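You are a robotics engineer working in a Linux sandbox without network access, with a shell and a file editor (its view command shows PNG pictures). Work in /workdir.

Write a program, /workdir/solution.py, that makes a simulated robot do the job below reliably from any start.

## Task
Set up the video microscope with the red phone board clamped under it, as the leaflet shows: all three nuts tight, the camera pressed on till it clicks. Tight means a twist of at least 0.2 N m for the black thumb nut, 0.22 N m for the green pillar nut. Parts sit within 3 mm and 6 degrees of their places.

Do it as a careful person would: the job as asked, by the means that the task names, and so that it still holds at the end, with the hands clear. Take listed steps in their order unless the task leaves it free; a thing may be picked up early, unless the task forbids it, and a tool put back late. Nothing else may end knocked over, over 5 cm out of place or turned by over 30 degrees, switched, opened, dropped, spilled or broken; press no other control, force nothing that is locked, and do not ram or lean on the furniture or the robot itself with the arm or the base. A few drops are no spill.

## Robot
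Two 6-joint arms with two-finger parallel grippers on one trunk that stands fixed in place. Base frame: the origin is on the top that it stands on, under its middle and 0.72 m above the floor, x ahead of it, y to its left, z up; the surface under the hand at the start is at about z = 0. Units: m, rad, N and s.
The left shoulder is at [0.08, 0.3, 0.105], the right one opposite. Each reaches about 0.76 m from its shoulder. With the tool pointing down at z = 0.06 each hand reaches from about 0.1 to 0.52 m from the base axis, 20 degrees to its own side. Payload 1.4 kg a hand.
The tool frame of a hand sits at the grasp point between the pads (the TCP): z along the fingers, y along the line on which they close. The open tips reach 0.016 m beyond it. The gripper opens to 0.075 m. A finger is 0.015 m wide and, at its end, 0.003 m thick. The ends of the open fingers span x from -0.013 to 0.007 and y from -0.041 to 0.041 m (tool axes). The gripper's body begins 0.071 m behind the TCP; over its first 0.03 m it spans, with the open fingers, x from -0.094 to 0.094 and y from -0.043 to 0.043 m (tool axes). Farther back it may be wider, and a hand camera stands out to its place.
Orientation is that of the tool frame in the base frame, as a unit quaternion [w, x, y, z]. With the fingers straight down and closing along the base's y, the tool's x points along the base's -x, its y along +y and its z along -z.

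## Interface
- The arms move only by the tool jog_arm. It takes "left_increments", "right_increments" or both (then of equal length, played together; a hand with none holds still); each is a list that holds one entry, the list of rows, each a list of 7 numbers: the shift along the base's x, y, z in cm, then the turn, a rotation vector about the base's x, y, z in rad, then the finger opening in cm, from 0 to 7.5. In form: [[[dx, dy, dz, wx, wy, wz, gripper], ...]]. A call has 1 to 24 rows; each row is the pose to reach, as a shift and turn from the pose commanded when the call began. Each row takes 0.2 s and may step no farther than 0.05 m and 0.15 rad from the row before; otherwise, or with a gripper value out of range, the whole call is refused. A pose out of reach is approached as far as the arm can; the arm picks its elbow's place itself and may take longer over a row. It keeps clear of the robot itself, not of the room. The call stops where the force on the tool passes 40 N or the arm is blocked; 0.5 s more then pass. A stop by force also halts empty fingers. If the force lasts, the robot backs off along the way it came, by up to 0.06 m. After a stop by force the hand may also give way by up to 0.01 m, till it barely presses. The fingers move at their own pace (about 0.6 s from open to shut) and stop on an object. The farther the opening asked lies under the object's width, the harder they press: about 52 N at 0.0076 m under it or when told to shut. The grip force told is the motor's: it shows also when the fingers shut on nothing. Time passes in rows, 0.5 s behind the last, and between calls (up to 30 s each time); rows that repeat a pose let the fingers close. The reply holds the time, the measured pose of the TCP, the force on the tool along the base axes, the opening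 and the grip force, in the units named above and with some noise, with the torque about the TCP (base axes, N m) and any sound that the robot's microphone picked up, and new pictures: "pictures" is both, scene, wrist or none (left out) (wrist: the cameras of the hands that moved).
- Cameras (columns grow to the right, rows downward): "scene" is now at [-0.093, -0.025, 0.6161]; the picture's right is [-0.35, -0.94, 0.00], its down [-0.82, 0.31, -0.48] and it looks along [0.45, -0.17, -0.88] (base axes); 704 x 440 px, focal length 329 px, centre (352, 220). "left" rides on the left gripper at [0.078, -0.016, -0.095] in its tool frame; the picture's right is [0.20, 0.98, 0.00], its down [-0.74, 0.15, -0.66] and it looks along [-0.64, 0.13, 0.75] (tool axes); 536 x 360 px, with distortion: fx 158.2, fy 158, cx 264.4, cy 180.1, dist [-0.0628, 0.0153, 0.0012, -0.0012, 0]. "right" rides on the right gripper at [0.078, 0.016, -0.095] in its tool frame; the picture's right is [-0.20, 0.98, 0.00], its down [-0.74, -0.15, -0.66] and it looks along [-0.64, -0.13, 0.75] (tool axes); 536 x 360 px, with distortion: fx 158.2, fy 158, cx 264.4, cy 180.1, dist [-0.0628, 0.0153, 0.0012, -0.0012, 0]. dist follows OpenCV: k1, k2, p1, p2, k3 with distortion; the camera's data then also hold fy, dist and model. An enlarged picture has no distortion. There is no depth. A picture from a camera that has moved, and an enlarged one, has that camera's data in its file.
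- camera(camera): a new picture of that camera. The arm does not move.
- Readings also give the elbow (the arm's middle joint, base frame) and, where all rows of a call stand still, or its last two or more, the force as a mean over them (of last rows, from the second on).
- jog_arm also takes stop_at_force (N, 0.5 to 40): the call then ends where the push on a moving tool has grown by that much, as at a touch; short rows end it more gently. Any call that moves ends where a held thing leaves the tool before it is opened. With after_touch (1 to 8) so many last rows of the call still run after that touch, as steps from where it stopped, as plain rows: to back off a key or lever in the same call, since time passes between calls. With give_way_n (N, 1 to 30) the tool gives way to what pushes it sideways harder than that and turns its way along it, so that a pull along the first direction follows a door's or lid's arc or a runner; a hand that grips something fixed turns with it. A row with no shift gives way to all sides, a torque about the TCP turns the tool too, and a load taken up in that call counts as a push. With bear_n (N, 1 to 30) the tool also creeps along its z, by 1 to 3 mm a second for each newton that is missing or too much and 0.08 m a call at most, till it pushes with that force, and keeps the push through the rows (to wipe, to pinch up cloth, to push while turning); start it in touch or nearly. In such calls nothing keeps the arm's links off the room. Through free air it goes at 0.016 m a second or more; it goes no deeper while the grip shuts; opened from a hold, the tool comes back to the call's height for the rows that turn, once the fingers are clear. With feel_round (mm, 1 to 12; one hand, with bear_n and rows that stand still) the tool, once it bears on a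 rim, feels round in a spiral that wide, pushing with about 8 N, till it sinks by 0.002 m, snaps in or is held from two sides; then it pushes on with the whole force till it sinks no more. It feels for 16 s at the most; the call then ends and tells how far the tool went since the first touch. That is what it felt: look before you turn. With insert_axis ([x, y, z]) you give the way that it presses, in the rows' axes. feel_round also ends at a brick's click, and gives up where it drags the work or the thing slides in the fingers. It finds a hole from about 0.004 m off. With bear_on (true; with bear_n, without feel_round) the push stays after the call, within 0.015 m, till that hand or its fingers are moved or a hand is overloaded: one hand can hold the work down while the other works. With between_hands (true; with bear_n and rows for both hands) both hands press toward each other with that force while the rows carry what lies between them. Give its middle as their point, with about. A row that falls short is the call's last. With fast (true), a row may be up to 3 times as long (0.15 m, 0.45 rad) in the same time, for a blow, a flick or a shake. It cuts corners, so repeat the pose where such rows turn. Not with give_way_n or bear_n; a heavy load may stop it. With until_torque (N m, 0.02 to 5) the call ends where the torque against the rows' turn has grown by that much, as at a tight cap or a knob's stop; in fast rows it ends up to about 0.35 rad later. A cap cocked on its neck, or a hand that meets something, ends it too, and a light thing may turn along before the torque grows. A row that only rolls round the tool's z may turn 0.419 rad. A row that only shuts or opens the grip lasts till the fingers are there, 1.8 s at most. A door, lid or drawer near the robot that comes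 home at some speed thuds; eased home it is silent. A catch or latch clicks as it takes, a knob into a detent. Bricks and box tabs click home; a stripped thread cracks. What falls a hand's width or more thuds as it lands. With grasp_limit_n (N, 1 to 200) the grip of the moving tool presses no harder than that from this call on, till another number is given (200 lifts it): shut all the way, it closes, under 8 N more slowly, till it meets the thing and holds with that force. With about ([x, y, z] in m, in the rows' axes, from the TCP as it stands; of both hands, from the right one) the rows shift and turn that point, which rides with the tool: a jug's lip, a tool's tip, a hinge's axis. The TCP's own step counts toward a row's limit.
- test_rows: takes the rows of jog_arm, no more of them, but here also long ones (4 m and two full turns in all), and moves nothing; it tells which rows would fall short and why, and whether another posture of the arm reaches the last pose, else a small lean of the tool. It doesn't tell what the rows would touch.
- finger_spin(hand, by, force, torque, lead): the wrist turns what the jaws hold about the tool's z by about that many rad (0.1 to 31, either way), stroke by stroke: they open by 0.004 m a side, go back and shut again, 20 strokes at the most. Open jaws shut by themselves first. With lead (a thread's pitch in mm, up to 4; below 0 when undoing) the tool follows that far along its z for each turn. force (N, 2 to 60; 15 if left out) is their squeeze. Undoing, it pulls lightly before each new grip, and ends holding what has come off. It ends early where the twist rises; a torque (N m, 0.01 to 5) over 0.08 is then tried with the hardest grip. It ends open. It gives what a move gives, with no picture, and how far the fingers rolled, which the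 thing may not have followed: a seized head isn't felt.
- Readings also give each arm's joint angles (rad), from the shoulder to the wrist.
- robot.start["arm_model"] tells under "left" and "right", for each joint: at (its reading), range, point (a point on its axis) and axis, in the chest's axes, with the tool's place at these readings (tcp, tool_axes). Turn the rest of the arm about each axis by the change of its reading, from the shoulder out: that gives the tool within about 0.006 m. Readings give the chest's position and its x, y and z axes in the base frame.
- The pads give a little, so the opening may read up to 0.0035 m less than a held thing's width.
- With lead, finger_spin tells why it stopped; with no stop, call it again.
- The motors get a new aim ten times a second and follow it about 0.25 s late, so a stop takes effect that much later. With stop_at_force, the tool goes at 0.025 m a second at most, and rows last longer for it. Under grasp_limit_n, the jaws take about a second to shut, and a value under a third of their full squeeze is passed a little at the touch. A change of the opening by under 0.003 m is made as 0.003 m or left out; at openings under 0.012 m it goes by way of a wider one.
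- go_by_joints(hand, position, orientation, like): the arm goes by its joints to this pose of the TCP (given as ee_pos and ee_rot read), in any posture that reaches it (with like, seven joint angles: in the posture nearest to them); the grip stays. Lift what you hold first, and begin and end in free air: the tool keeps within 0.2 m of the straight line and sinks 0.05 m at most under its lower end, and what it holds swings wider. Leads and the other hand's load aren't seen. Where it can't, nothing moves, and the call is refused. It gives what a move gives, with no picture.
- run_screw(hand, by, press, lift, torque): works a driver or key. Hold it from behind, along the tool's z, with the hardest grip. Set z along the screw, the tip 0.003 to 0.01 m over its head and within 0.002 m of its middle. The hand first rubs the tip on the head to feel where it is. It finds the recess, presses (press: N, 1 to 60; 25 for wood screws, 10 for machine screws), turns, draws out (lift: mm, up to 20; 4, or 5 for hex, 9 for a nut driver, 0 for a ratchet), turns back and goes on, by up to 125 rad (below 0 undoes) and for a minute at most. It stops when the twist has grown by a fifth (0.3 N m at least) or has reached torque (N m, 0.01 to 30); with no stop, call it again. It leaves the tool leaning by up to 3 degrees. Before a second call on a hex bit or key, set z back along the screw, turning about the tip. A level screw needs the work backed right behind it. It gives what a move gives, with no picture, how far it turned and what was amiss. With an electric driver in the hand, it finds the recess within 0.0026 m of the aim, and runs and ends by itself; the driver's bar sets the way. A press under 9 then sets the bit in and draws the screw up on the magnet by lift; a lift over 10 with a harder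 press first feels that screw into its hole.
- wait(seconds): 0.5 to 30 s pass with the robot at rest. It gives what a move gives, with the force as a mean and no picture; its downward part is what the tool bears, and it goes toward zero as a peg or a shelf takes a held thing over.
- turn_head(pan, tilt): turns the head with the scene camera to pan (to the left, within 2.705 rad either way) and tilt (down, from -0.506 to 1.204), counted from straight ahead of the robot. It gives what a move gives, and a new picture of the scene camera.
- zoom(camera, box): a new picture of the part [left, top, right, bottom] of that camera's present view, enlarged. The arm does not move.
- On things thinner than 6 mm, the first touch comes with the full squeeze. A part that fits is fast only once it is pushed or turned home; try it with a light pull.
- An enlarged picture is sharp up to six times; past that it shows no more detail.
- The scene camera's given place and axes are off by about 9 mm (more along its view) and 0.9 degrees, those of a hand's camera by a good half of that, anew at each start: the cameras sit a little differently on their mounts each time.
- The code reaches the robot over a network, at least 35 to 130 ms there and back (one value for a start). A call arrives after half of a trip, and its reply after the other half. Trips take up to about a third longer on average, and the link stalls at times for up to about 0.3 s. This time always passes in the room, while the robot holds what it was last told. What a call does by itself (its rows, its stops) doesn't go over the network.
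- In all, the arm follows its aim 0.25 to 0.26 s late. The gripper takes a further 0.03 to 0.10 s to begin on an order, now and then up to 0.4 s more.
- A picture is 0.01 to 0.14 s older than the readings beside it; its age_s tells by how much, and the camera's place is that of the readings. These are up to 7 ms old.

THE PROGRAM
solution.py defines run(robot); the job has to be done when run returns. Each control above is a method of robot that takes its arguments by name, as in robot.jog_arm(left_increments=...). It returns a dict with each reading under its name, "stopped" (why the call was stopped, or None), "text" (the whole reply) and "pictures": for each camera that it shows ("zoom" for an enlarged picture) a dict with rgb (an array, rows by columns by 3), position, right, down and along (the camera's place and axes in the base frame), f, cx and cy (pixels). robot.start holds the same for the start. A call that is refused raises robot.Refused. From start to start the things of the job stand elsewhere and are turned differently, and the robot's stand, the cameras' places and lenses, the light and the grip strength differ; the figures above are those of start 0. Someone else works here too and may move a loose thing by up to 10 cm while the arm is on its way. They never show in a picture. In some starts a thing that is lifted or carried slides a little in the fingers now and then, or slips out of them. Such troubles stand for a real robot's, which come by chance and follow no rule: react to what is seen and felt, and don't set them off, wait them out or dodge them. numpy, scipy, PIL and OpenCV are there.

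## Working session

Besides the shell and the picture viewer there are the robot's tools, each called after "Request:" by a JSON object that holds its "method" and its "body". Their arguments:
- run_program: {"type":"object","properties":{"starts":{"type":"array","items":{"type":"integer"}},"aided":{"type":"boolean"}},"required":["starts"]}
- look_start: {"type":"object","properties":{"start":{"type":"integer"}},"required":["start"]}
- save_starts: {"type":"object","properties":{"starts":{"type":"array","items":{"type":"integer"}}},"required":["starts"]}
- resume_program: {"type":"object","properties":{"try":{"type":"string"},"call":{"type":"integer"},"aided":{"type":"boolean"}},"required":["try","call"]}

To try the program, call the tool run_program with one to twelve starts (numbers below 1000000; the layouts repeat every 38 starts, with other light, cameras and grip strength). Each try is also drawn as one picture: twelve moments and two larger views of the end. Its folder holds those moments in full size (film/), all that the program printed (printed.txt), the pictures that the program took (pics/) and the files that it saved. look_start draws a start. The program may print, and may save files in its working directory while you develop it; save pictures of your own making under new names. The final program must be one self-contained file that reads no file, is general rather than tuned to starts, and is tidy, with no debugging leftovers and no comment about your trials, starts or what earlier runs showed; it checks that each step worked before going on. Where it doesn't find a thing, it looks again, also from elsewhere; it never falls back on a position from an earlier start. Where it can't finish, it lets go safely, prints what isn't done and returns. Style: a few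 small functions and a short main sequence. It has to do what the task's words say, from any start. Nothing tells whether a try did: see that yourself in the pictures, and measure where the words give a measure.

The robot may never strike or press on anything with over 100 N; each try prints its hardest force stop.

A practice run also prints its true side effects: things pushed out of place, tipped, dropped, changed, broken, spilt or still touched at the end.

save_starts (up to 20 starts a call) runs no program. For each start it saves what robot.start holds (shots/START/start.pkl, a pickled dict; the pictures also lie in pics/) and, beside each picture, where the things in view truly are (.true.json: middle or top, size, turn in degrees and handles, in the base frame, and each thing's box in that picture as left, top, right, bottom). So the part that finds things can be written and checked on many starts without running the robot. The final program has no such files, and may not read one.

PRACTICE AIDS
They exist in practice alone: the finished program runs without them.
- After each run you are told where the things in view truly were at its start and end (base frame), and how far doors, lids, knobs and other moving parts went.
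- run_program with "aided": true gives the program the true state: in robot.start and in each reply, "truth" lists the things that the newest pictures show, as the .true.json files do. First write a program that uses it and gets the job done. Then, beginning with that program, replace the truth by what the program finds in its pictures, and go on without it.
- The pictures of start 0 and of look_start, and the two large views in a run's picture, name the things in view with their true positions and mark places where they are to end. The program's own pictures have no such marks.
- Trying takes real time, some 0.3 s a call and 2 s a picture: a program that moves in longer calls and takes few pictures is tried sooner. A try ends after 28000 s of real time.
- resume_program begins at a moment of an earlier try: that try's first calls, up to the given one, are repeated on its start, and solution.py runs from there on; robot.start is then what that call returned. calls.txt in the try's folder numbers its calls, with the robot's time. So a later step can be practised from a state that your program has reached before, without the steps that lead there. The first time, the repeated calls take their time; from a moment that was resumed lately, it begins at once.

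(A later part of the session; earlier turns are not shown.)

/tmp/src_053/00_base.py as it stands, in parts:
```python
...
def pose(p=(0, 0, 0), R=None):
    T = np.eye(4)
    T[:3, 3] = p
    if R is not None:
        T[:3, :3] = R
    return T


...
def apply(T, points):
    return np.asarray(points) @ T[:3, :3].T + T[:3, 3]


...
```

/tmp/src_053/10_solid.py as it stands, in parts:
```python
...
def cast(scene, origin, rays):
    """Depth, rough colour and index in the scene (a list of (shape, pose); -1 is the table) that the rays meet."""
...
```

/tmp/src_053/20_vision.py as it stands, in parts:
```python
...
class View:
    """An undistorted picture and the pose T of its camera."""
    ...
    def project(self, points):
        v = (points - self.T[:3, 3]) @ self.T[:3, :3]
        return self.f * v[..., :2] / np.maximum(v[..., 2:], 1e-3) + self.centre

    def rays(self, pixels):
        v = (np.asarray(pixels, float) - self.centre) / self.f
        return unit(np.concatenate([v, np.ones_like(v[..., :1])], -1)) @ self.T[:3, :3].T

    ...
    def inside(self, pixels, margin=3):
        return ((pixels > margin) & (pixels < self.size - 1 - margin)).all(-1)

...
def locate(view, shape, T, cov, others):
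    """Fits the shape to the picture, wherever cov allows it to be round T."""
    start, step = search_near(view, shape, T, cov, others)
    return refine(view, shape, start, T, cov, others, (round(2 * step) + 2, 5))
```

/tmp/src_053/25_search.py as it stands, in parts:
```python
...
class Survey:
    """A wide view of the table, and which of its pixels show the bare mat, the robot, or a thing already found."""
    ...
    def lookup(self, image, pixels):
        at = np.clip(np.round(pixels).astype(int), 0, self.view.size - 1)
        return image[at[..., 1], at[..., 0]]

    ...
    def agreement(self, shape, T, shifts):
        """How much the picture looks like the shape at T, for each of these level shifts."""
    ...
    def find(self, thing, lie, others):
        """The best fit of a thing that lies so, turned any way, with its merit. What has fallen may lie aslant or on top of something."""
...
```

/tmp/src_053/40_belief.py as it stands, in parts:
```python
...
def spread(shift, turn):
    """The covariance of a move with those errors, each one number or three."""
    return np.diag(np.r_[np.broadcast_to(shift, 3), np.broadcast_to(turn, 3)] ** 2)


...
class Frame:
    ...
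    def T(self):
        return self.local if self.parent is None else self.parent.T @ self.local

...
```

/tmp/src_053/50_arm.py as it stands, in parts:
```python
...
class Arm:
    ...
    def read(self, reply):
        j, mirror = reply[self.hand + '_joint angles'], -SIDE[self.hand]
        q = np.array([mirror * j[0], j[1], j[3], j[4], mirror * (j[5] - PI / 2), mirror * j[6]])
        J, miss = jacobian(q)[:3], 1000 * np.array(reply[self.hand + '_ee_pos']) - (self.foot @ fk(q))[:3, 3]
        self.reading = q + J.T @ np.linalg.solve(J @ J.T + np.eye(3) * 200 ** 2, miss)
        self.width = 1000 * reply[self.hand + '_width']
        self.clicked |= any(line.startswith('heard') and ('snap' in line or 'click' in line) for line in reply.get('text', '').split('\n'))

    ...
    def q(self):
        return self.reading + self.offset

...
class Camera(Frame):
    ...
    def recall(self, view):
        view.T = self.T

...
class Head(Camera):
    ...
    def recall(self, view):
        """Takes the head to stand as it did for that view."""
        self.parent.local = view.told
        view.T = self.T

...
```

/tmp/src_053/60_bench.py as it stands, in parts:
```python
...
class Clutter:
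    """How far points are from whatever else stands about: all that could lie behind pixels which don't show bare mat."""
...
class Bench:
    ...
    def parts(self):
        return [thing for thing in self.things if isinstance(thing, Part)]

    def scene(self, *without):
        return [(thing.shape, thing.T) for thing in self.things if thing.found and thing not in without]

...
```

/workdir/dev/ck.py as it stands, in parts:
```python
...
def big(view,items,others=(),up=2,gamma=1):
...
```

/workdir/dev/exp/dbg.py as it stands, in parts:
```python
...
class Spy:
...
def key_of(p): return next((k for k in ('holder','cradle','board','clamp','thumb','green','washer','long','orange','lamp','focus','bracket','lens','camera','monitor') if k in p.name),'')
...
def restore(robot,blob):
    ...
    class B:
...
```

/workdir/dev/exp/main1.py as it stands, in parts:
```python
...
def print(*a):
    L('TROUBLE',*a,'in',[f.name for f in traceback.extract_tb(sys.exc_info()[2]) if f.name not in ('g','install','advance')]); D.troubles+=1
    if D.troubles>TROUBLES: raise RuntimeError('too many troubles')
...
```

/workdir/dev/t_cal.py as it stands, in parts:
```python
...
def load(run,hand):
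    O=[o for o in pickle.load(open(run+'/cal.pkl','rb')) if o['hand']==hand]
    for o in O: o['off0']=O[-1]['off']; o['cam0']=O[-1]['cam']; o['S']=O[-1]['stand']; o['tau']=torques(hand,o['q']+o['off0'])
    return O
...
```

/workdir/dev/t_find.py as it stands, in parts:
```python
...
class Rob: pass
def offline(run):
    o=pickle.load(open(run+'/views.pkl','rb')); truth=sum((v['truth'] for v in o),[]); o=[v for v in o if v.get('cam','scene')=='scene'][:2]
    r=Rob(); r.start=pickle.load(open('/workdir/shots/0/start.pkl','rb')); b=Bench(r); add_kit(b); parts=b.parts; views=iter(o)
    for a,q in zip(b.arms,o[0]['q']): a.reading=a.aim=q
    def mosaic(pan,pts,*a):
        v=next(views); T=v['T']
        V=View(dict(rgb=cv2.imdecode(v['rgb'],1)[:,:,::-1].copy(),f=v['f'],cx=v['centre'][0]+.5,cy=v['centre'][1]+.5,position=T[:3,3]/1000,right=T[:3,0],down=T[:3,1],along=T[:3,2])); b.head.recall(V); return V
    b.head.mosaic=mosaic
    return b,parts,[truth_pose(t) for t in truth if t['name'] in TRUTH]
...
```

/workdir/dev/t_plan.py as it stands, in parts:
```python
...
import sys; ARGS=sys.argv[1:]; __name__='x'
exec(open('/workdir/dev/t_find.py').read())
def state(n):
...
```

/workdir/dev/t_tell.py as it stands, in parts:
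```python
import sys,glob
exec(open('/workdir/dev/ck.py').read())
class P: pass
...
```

View /workdir/m.png

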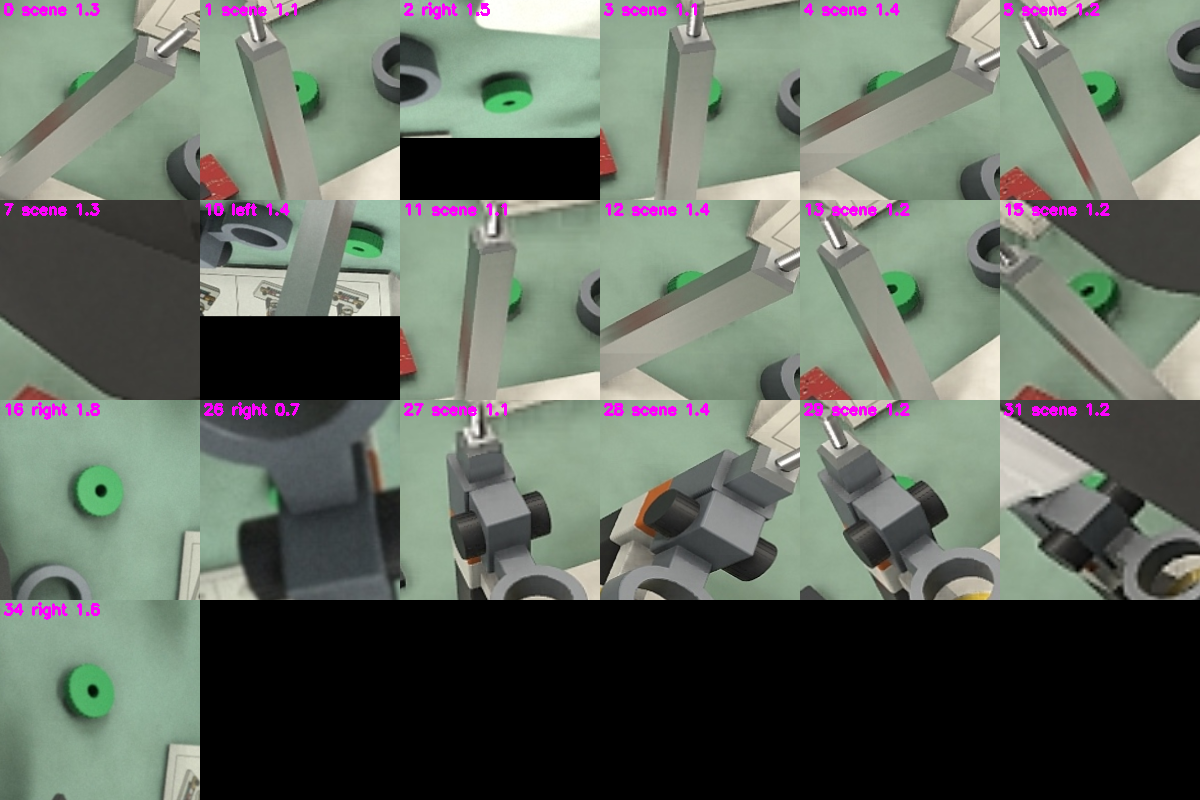

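```bash
cd /workdir; cat dev/src/20_vision*; sed -n '95,128p' dev/src/10_solid.py
```

```text
# ---------------------------------------------------------------- fitting models to pictures

def told_pose(picture):
    """Where the robot says that the picture was taken from."""
    return pose(1000 * np.array(picture['position']), rot(rotvec(np.array([picture['right'], picture['down'], picture['along']]).T)))


class View:
    """An undistorted picture and the pose T of its camera."""

    def __init__(self, picture, T=None):
        self.f, self.centre = picture['f'], np.array([picture['cx'], picture['cy']]) - 0.5
        self.told = told_pose(picture)
        self.T = self.told if T is None else T
        self.rgb, self.size = picture['rgb'], np.array(picture['rgb'].shape[1::-1])

    def project(self, points):
        v = (points - self.T[:3, 3]) @ self.T[:3, :3]
        return self.f * v[..., :2] / np.maximum(v[..., 2:], 1e-3) + self.centre

    def rays(self, pixels):
        v = (np.asarray(pixels, float) - self.centre) / self.f
        return unit(np.concatenate([v, np.ones_like(v[..., :1])], -1)) @ self.T[:3, :3].T

    def on_level(self, pixels, z):
        rays = self.rays(pixels)
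        return self.T[:3, 3] + rays * (z - self.T[2, 3]) / np.minimum(rays[..., 2:], -1e-3)

    def scale(self, point):
        """Pixels per mm at that point."""
        return self.f / max((point - self.T[:3, 3]) @ self.T[:3, 2], 20.0)

    def inside(self, pixels, margin=3):
        return ((pixels > margin) & (pixels < self.size - 1 - margin)).all(-1)

    def colours(self, pixels, blur=0.7):
        """The blurred picture's colours at a table of pixels."""
        at = np.clip(pixels, 0, self.size - 1)
        lo, hi = np.maximum(at.min((0, 1)) - 3 * blur - 2, 0).astype(int), (at.max((0, 1)) + 3 * blur + 3).astype(int)
        crop = cv2.GaussianBlur(self.rgb[lo[1]:hi[1], lo[0]:hi[0]].astype(np.float32), (0, 0), blur)
        return cv2.remap(crop, (at - lo).astype(np.float32), None, cv2.INTER_LINEAR, borderMode=cv2.BORDER_REPLICATE)


class Edges:
    """Those edge points of a shape at pose T that the view should show, and the change of colour across each."""

    def __init__(self, view, shape, T, others=(), most=420, faint=False):
        eye = apply(inv(T), view.T[:3, 3])
        sight = unit(shape.points - eye)
        front1, front2 = dots(sight, shape.n1) < 0, dots(sight, shape.n2) < 0
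        outline = front1 != front2
        height = shape.points @ np.round(T[2, :3])
        resting = T[2, 3] + height.min() < 9.5 and np.abs(T[2, :3]).max() > 0.9
        shadowed = resting & (height < height.min() + 0.2) & ~shape.metal
        mirroring = dots(sight + 0.35 * shape.decal, shape.decal) > 0                # a decal seen from far aside
        rows = np.flatnonzero(~shadowed & ~mirroring & (outline | (front1 & (dots(shape.n1, shape.n2) < 0.85))))
        rows = rows[view.inside(view.project(apply(T, shape.points[rows])), 4)]
        seen = view.f * np.linalg.norm(np.cross(shape.along[rows], sight[rows]), axis=1) / np.linalg.norm(shape.points[rows] - eye, axis=1)
        reach = np.cumsum(shape.length[rows] * seen)
        rows = rows[np.diff(reach // max(3.0, reach.max(initial=0) / (2 * most)), prepend=0) > 0]
        both = shape.n1[rows] + shape.n2[rows]
        grazed = unit(np.cross(shape.along[rows], sight[rows]))
        grazed = np.where(outline[rows, None], grazed * np.sign(dots(grazed, both))[:, None], unit(both))
        rounding = shape.fillet[rows, None] * (grazed - both / (1 + dots(shape.n1[rows], shape.n2[rows]))[:, None])
        sharp = apply(T, shape.points[rows])
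        pixels = view.project(sharp)
        tangent = unit(view.project(sharp + 0.1 * shape.along[rows] @ T[:3, :3].T) - pixels)
        normal = tangent[:, ::-1] * (1, -1)
        rays = view.rays(np.concatenate([pixels, pixels + 1.6 * normal, pixels - 1.6 * normal]))
        depth, colour, owner = (a.reshape(3, len(rows), *a.shape[1:]) for a in cast([(shape, T), *others], view.T[:3, 3], rays))
        distance = np.linalg.norm(sharp - view.T[:3, 3], axis=1)
        hidden = (depth[0] < distance - 0.6) | ((owner[1:] > 0) & (depth[1:] < distance - 3)).any(0)
        change = colour[1] - colour[2]
        metal = change.any(1) | (np.abs(np.diff(depth[1:].clip(max=1e4), axis=0)[0]) > 2) if faint else (shape.metal & outline)[rows]
        plain = metal | (np.linalg.norm(change, axis=1) > 0.16 * colour[1:].mean((0, 2)) + 8)
        keep = ~hidden & plain & (owner[1:] == 0).any(0)
        self.view, self.rows, self.normal, self.change = view, rows[keep], normal[keep], change[keep]
        self.local, self.outward, self.metal = (shape.points[rows] + rounding)[keep], grazed[keep], metal[keep]

    def match(self, steps):
        """How far these steps of colour across the edges go the expected way; round what shines any way will do."""
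        along = np.maximum(dots(steps, unit(self.change)[:, None]), 0)
        return np.where(self.metal[:, None], np.linalg.norm(steps, axis=2), along)

    def jacobian(self, T):
        """Pixels of the points, and how they shift across their edges as T is moved and as the shape swells."""
        view, points = self.view, apply(T, self.local)
        v = (points - view.T[:3, 3]) @ view.T[:3, :3]
        slope = np.c_[self.normal, -dots(self.normal, v[:, :2]) / v[:, 2]] * view.f / v[:, 2:] @ view.T[:3, :3].T
        return view.project(points), np.c_[slope, np.cross(points - T[:3, 3], slope), dots(slope @ T[:3, :3], self.outward)]

    def response(self, pixels, half, blur):
        """How much the picture looks like the expected edge at pixels (points x places x 2); may exceed 1."""
        across = half * self.normal[:, None]
        a, b = self.view.colours(pixels + across, blur), self.view.colours(pixels - across, blur)
        return self.match(a - b) ** 2 / (np.linalg.norm(a - b, axis=2) + 1e-3) / (6 + 0.075 * (a + b).mean(2))

    def peaks(self, T, reach):
        """Offsets across each edge at which the picture has an edge like it, and their weights."""
        pixels, _ = self.jacobian(T)
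        steps = np.arange(-reach, reach + 1.0)
        line = pixels[:, None] + steps[None, :, None] * self.normal[:, None]
        sideways = (self.normal[:, ::-1] * (1.5, -1.5))[:, None]
        profile = sum(np.split(self.view.colours(np.concatenate([line - sideways, line, line + sideways])), 3)) / 3
        slope = profile[:, 2:] - profile[:, :-2]
        along = self.match(slope)
        left, mid, right = along[:, :-2], along[:, 1:-1], along[:, 2:]
        strength = mid ** 2 / (np.linalg.norm(slope[:, 1:-1], axis=2) + 1e-3) / (5 + 0.1 * profile[:, 2:-2].mean(2))
        weight = np.where((mid >= left) & (mid > right), strength ** 2 / (1 + strength ** 2), 0)
        offset = steps[2:-2] + np.clip((right - left) / (2 * (2 * mid - left - right) + 1e-6), -0.5, 0.5)
        best = np.argsort(-weight, axis=1)[:, :5]
        return pixels, np.take_along_axis(offset, best, 1), np.take_along_axis(weight, best, 1)


@dataclass
class Fit:
    T: np.ndarray
    score: float = 0.0                                      # share of the expected edges that were found
    count: int = 0                                          # edge points in sight
    middle: np.ndarray = None                               # where those lie
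    info: np.ndarray = None                                 # inverse covariance from the picture
    pull: np.ndarray = None                                 # info times the move that the picture alone asks for


def search_near(view, shape, T, cov, others):
    """The best pose on a grid over what cov allows round T, and the grid's step in pixels."""
    edges = Edges(view, shape, T, others, most=45)
    if len(edges.local) < 6:
        return T, 0.0
    root = np.linalg.cholesky(cov)
    _, sizes, ways = np.linalg.svd(edges.jacobian(T)[1][:, :6] @ root / math.sqrt(len(edges.local)), full_matrices=False)
    step = 2.5
    while np.prod(2 * np.round(3.2 * sizes / step) + 1) > 4000:
        step *= 1.2
    grid = np.meshgrid(*[np.arange(-n, n + 1) * step / max(size, 1e-6) for size in sizes for n in [round(3.2 * size / step)]])
    grid = np.stack(grid, -1).reshape(-1, 6)
    moves, points = grid @ ways @ root.T, apply(T, edges.local)[:, None]
    response = edges.response(view.project(points + moves[:, :3] + np.cross(moves[:, 3:], points - T[:3, 3])), 0.7 * step, round(step) / 2)
    best = np.argmax((response ** 2 / (1 + response ** 2)).mean(0) - 0.006 * dots(grid, grid))
    return moved(T, moves[best]), step


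def refine(view, shape, T, prior, cov, others=(), reaches=(10, 5)):
    """Moves T till the shape's edges lie on those of the picture; prior and cov tell what was known before.

    The shape may swell or shrink a little, since blur and glare make things look larger or smaller.
    """
    stiffness, swell = np.pad(np.linalg.inv(cov), (0, 1)), 0.0
    for reach in reaches:
        edges = Edges(view, shape, T, others)
        if len(edges.local) < 6:
            return Fit(T)
        (_, offset, weight), J, move = edges.peaks(T, reach + 2), edges.jacobian(T)[1], np.r_[np.zeros(6), swell]
        scale = view.scale(apply(T, edges.local.mean(0)))
        noise = (0.3 ** 2 + (0.08 * scale) ** 2) * max(1, len(J) / 25)
        firmness = np.r_[np.zeros(6), 1 / (0.2 ** 2 + (0.3 / scale) ** 2)]
        for sigma in np.geomspace(max(reach / 2.5, 1.2), 0.9, 7):
            miss = offset - (J @ move)[:, None]
            like = weight * np.exp(-0.5 * (miss / sigma) ** 2)
            share = like / (like.sum(1, keepdims=True) + 0.12) / (noise * sigma)
            info, pull = (J.T * share.sum(1)) @ J + np.diag(firmness), J.T @ (share * miss).sum(1) - firmness * move
            step = np.linalg.solve(info + stiffness, pull + stiffness @ (np.r_[gap(T, prior), 0] - move))
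            move += step
        T, swell = moved(T, move[:6]), move[6]
    support = np.minimum((weight * np.exp(-0.5 * (miss / 1.3) ** 2)).max(1) / 0.6, 1)
    drop_swell = np.c_[np.eye(6), -info[:6, 6] / info[6, 6]]
    return Fit(T, float(support.mean()), len(support), apply(T, edges.local.mean(0)), drop_swell @ info[:, :6], drop_swell @ (pull - info @ step))


def evidence(view, shape, T, others):
    """How many bits of edge in the picture the shape at T explains, faint ones too, less those that it lacks."""
    edges = Edges(view, shape, T, others, 2000, faint=True)
    if len(edges.local) < 6:
        return 0
    pixels, offset, weight = edges.peaks(T, 5)
    weight = weight * np.exp(-offset ** 2 / 8)
    found = weight.max(1) > 0.17
    spots = (pixels + edges.normal * np.take_along_axis(offset, weight.argmax(1)[:, None], 1))[found]
    return (1 / np.maximum(np.clip(1 - cdist(spots, spots) / 4, 0, 1).sum(1), 1)).sum() - 0.8 * (~found).sum()


def locate(view, shape, T, cov, others):
    """Fits the shape to the picture, wherever cov allows it to be round T."""
    start, step = search_near(view, shape, T, cov, others)
    return refine(view, shape, start, T, cov, others, (round(2 * step) + 2, 5))


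        return np.maximum.reduceat(points @ self.normals.T - self.offsets, self.starts, axis=1).min(1)


class Zone:
    """All within a radius of the stretch from a to b, which lies along an axis."""

    def __init__(self, a, b, radius):
        self.ends, self.radius, self.lo, self.hi = (a, b), radius, np.subtract(a, radius), np.add(b, radius)

    def distance(self, points):
        return np.linalg.norm(points - np.clip(points, *self.ends), axis=1) - self.radius


TABLE_COLOUR = np.array([134.0, 158.0, 149.0])


def cast(scene, origin, rays):
    """Depth, rough colour and index in the scene (a list of (shape, pose); -1 is the table) that the rays meet."""
    depth, colour = np.full(len(rays), np.inf), np.tile(TABLE_COLOUR, (len(rays), 1))
    owner = np.full(len(rays), -1)
    for index, (shape, T) in enumerate(scene):
        o, d = (origin - T[:3, 3]) @ T[:3, :3], rays @ T[:3, :3]
        toward = shape.centres - o
        near = (d @ toward.T) ** 2 > dots(toward, toward) - shape.radii ** 2
        for k in np.flatnonzero(near.any(0)):
            rows = np.flatnonzero(near[:, k])
            t, normal, inner = shape.solids[k].hit(o, d[rows])
            first = t < depth[rows]
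            shade = (0.58 + 0.42 * (normal[first] @ T[2, :3])) * np.where(inner[first], 0.6, 1)
            rows = rows[first]
            depth[rows], colour[rows], owner[rows] = t[first], shape.solids[k].colour * shade[:, None], index
    return depth, colour, owner
```

```bash
cd /workdir; cat > /tmp/v6.py <<'EOF'
import sys; B=sys.argv[1:]; sys.argv=['x']; __name__='x'
exec(open('/workdir/dev/t_find.py').read())
exec(open('/workdir/dev/ck.py').read().split('def big')[1].join(['def big','']))
o=pickle.load(open(B[0]+'/views.pkl','rb')); b,parts,truth=offline(B[0]); p=parts[int(B[1])]; ims=[]
for k in eval(B[2]):
    v=o[k]; T=v['T']; V=View(dict(rgb=cv2.imdecode(v['rgb'],1)[:,:,::-1].copy(),f=v['f'],cx=v['centre'][0]+.5,cy=v['centre'][1]+.5,position=T[:3,3]/1000,right=T[:3,0],down=T[:3,1],along=T[:3,2]))
    s=Survey(None,V,[]); m,f=s.find(p,pose(),[]); c=V.project(apply(f.T,p.shape.middle)[None])[0].astype(int)
    print(k,'merit %.2f score %.2f n %d'%(m,f.score,f.count),'agree',s.agreement(p.shape,f.T,np.zeros((1,3))),f.T[:3,3],'top',s.lookup(s.rgb,V.project(apply(f.T,[(11,0,15),(-11,0,15),(0,11,15)]))).round().tolist(),'raw mat',np.median(V.rgb[s.mat],0))
    im=big(V,[(p.shape,f.T)],up=3); c=c*3; ims.append(cv2.copyMakeBorder(im,150,150,150,150,0)[c[1]:c[1]+300,c[0]:c[0]+300])
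cv2.imwrite('/workdir/m.png',np.hstack(ims))
EOF
OMP_NUM_THREADS=1 python3 /tmp/v6.py runs/053_start66 12 "[2,16,34,5]"
```

```text
2 merit 0.51 score 0.79 n 72 agree [0.65] [ 462.45 -230.17   -2.43] top [[69, 160, 98], [65, 161, 97], [66, 162, 97]] raw mat [149. 180. 157.]
16 merit 0.39 score 0.73 n 111 agree [0.53] [ 464.28 -227.8     0.66] top [[87, 177, 117], [94, 178, 122], [87, 176, 117]] raw mat [135. 163. 141.]
34 merit 0.51 score 0.82 n 91 agree [0.62] [ 458.79 -230.34   -2.43] top [[78, 175, 108], [82, 175, 111], [77, 175, 110]] raw mat [129. 157. 136.]
5 merit 0.20 score 0.52 n 62 agree [0.38] [ 474.26 -232.1    -0.26] top [[139, 154, 147], [70, 175, 102], [149, 152, 152]] raw mat [136. 159. 136.]
```

View /workdir/m.png

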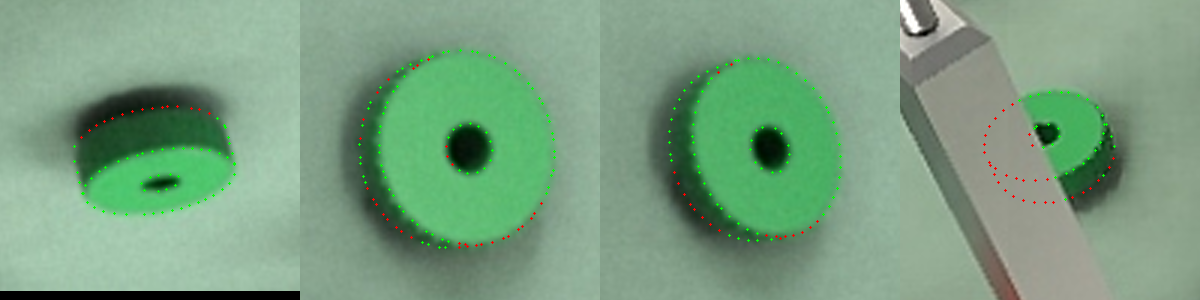

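```bash
cd /workdir; cat > /tmp/v7.py <<'EOF'
import sys; B=sys.argv[1:]; sys.argv=['x']; __name__='x'
exec(open('/workdir/dev/t_find.py').read())
R={}; init=Clutter.__init__
for run in sorted(glob.glob('runs/04[89]*')+glob.glob('runs/05[23]*')):
    ck=glob.glob(run+'/ck_0_*.z')
    if not ck: continue
    b,_,parts=restore(Rob(),base64.b64encode(open(ck[0],'rb').read())); Clutter.__init__=init
    for v in pickle.load(open(run+'/views.pkl','rb'))[:2]:
        T=v['T']; V=View(dict(rgb=cv2.imdecode(v['rgb'],1)[:,:,::-1].copy(),f=v['f'],cx=v['centre'][0]+.5,cy=v['centre'][1]+.5,position=T[:3,3]/1000,right=T[:3,0],down=T[:3,1],along=T[:3,2])); b.head.recall(V)
        s=Survey(b.head,V,[])
        for p in parts:
            if not p.found or not V.inside(V.project(p.corners)).all(): continue
            f=locate(V,p.shape,p.T,spread(1.5,.01),b.scene(p))
            if f.score<.6 or f.count<30: continue
            c=V.project(p.corners); px=np.stack(np.meshgrid(np.arange(c[:,0].min(),c[:,0].max(),1.5),np.arange(c[:,1].min(),c[:,1].max(),1.5)),-1)
            _,col,own=cast([(p.shape,f.T)]+b.scene(p),V.T[:3,3],V.rays(px.reshape(-1,2))); col=col.reshape(*px.shape[:2],3); own=own.reshape(px.shape[:2])
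            main=max(p.shape.solids,key=lambda s:s.radius).colour; sh=col[...,1]/main[1]; same=(own==0)&(np.abs(col[...,0]/main[0]-sh)<.01)
            seen=s.lookup(s.rgb,px); o=[]
            for m in (same&(sh>.97),same&(sh>.5)&(sh<.65)):
                m=ndimage.binary_erosion(m); o.append(np.median(seen[m],0) if m.sum()>5 else np.full(3,np.nan))
            R.setdefault(key_of(p),[]).append((np.r_[o[0],o[1],f.score,s.agreement(p.shape,f.T,np.zeros((1,3)))[0]],main))
for k,v in R.items():
    a=np.array([x[0] for x in v]); q=np.nanpercentile(a,[10,50,90],axis=0)
    print(f'{k:8s} n{len(a)} model',np.array(v[0][1]).round(),'top',q[1,:3].round(),q[0,:3].round(),q[2,:3].round(),'side',q[1,3:6].round(),'score',q[:,6].round(2),'agree',q[:,7].round(2))
EOF
OMP_NUM_THREADS=1 timeout 560 python3 /tmp/v7.py 2>&1 | grep -v Warn
```

```text
  return fnb._ureduce(a,
board    n72 model [160.  65.  65.] top [164.  70.  71.] [155.  63.  63.] [177.  77.  77.] side [nan nan nan] score [0.82 0.87 0.93] agree [0.69 0.72 0.75]
clamp    n142 model [215. 185.  90.] top [216. 172.  77.] [160. 127.  55.] [255. 245. 153.] side [83. 80. 35.] score [0.81 0.99 1.  ] agree [0.54 0.72 0.78]
thumb    n130 model [62. 62. 68.] top [67. 67. 72.] [59. 59. 64.] [81. 80. 86.] side [29. 34. 34.] score [0.94 0.99 1.  ] agree [0.68 0.73 0.78]
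long     n72 model [62. 62. 68.] top [64. 65. 69.] [57. 59. 63.] [86. 87. 92.] side [32. 36. 36.] score [0.89 0.99 1.  ] agree [0.57 0.66 0.72]
orange   n70 model [210. 110.  55.] top [223. 127.  69.] [212. 118.  60.] [243. 136.  76.] side [107.  58.  28.] score [0.89 0.95 1.  ] agree [0.58 0.65 0.7 ]
monitor  n70 model [228. 230. 230.] top [240. 235. 242.] [226. 222. 230.] [255. 253. 255.] side [124. 127. 127.] score [0.93 0.96 0.99] agree [0.69 0.76 0.8 ]
cradle   n69 model [ 60. 160. 175.] top [ 67. 162. 179.] [ 60. 153. 169.] [ 72. 176. 198.] side [26. 71. 71.] score [0.94 0.97 0.98] agree [0.75 0.87 0.9 ]
lamp     n66 model [228. 230. 230.] top [234. 230. 236.] [224. 221. 226.] [243. 238. 245.] side [118. 123. 122.] score [0.98 1.   1.  ] agree [0.61 0.71 0.76]
focus    n49 model [118. 125. 145.] top [124. 128. 142.] [117. 120. 133.] [130. 134. 148.] side [64. 70. 76.] score [0.67 0.73 0.78] agree [0.71 0.75 0.8 ]
bracket  n44 model [62. 62. 68.] top [55. 55. 60.] [51. 51. 55.] [60. 61. 66.] side [33. 37. 38.] score [0.87 0.97 0.99] agree [0.7  0.75 0.81]
washer   n64 model [195. 198. 208.] top [178. 178. 188.] [157. 158. 165.] [214. 212. 226.] side [83. 98. 94.] score [0.82 0.96 0.99] agree [0.64 0.74 0.8 ]
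green    n58 model [ 40. 140.  72.] top [ 64. 163.  98.] [ 57. 157.  91.] [ 83. 172. 111.] side [32. 87. 51.] score [0.79 0.86 0.9 ] agree [0.57 0.7  0.75]
lens     n61 model [62. 62. 68.] top [56. 56. 61.] [49. 49. 53.] [63. 64. 69.] side [32. 35. 36.] score [0.92 0.93 0.96] agree [0.66 0.72 0.75]
camera   n61 model [ 30.  72. 158.] top [ 36.  75. 151.] [ 30.  61. 124.] [ 45.  93. 189.] side [18. 50. 94.] score [0.74 0.79 0.82] agree [0.46 0.65 0.7 ]
```

```bash
cd /workdir; ls; ls dev dev/src; wc -l dev/src/*
```

```text
__pycache__
dev
leaf.png
m.png
m1.png
m2.png
pics
runs
shots
solution.py
start0
dev:
build.py
cache
ck.py
ed.py
exp
go.py
kin0.py
lib.py
log.sh
mock.py
mont.py
plans.sh
shapes_par.py
src
stand_fit.pkl
stands.json
sum.py
t_cal.py
t_cal2.py
t_cal3.py
t_fast.py
t_find.py
t_fing.py
t_fing2.py
t_kin.py
t_lie.py
t_miss.py
t_obs.py
t_parts.py
t_plan.py
t_refit.py
t_seat.py
t_stand.py
t_stands.py
t_tell.py
t_why.py
truth.py
util.py
views.py

dev/src:
00_base.py
10_solid.py
15_models.py
20_vision.py
25_search.py
30_kin.py
40_belief.py
50_arm.py
60_bench.py
70_plan.py
80_survey.py
85_skills.py
90_main.py
   111 dev/src/00_base.py
   128 dev/src/10_solid.py
   120 dev/src/15_models.py
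   187 dev/src/20_vision.py
   143 dev/src/25_search.py
    63 dev/src/30_kin.py
    87 dev/src/40_belief.py
   285 dev/src/50_arm.py
   290 dev/src/60_bench.py
   431 dev/src/70_plan.py
   191 dev/src/80_survey.py
   414 dev/src/85_skills.py
   127 dev/src/90_main.py
  2577 total
```

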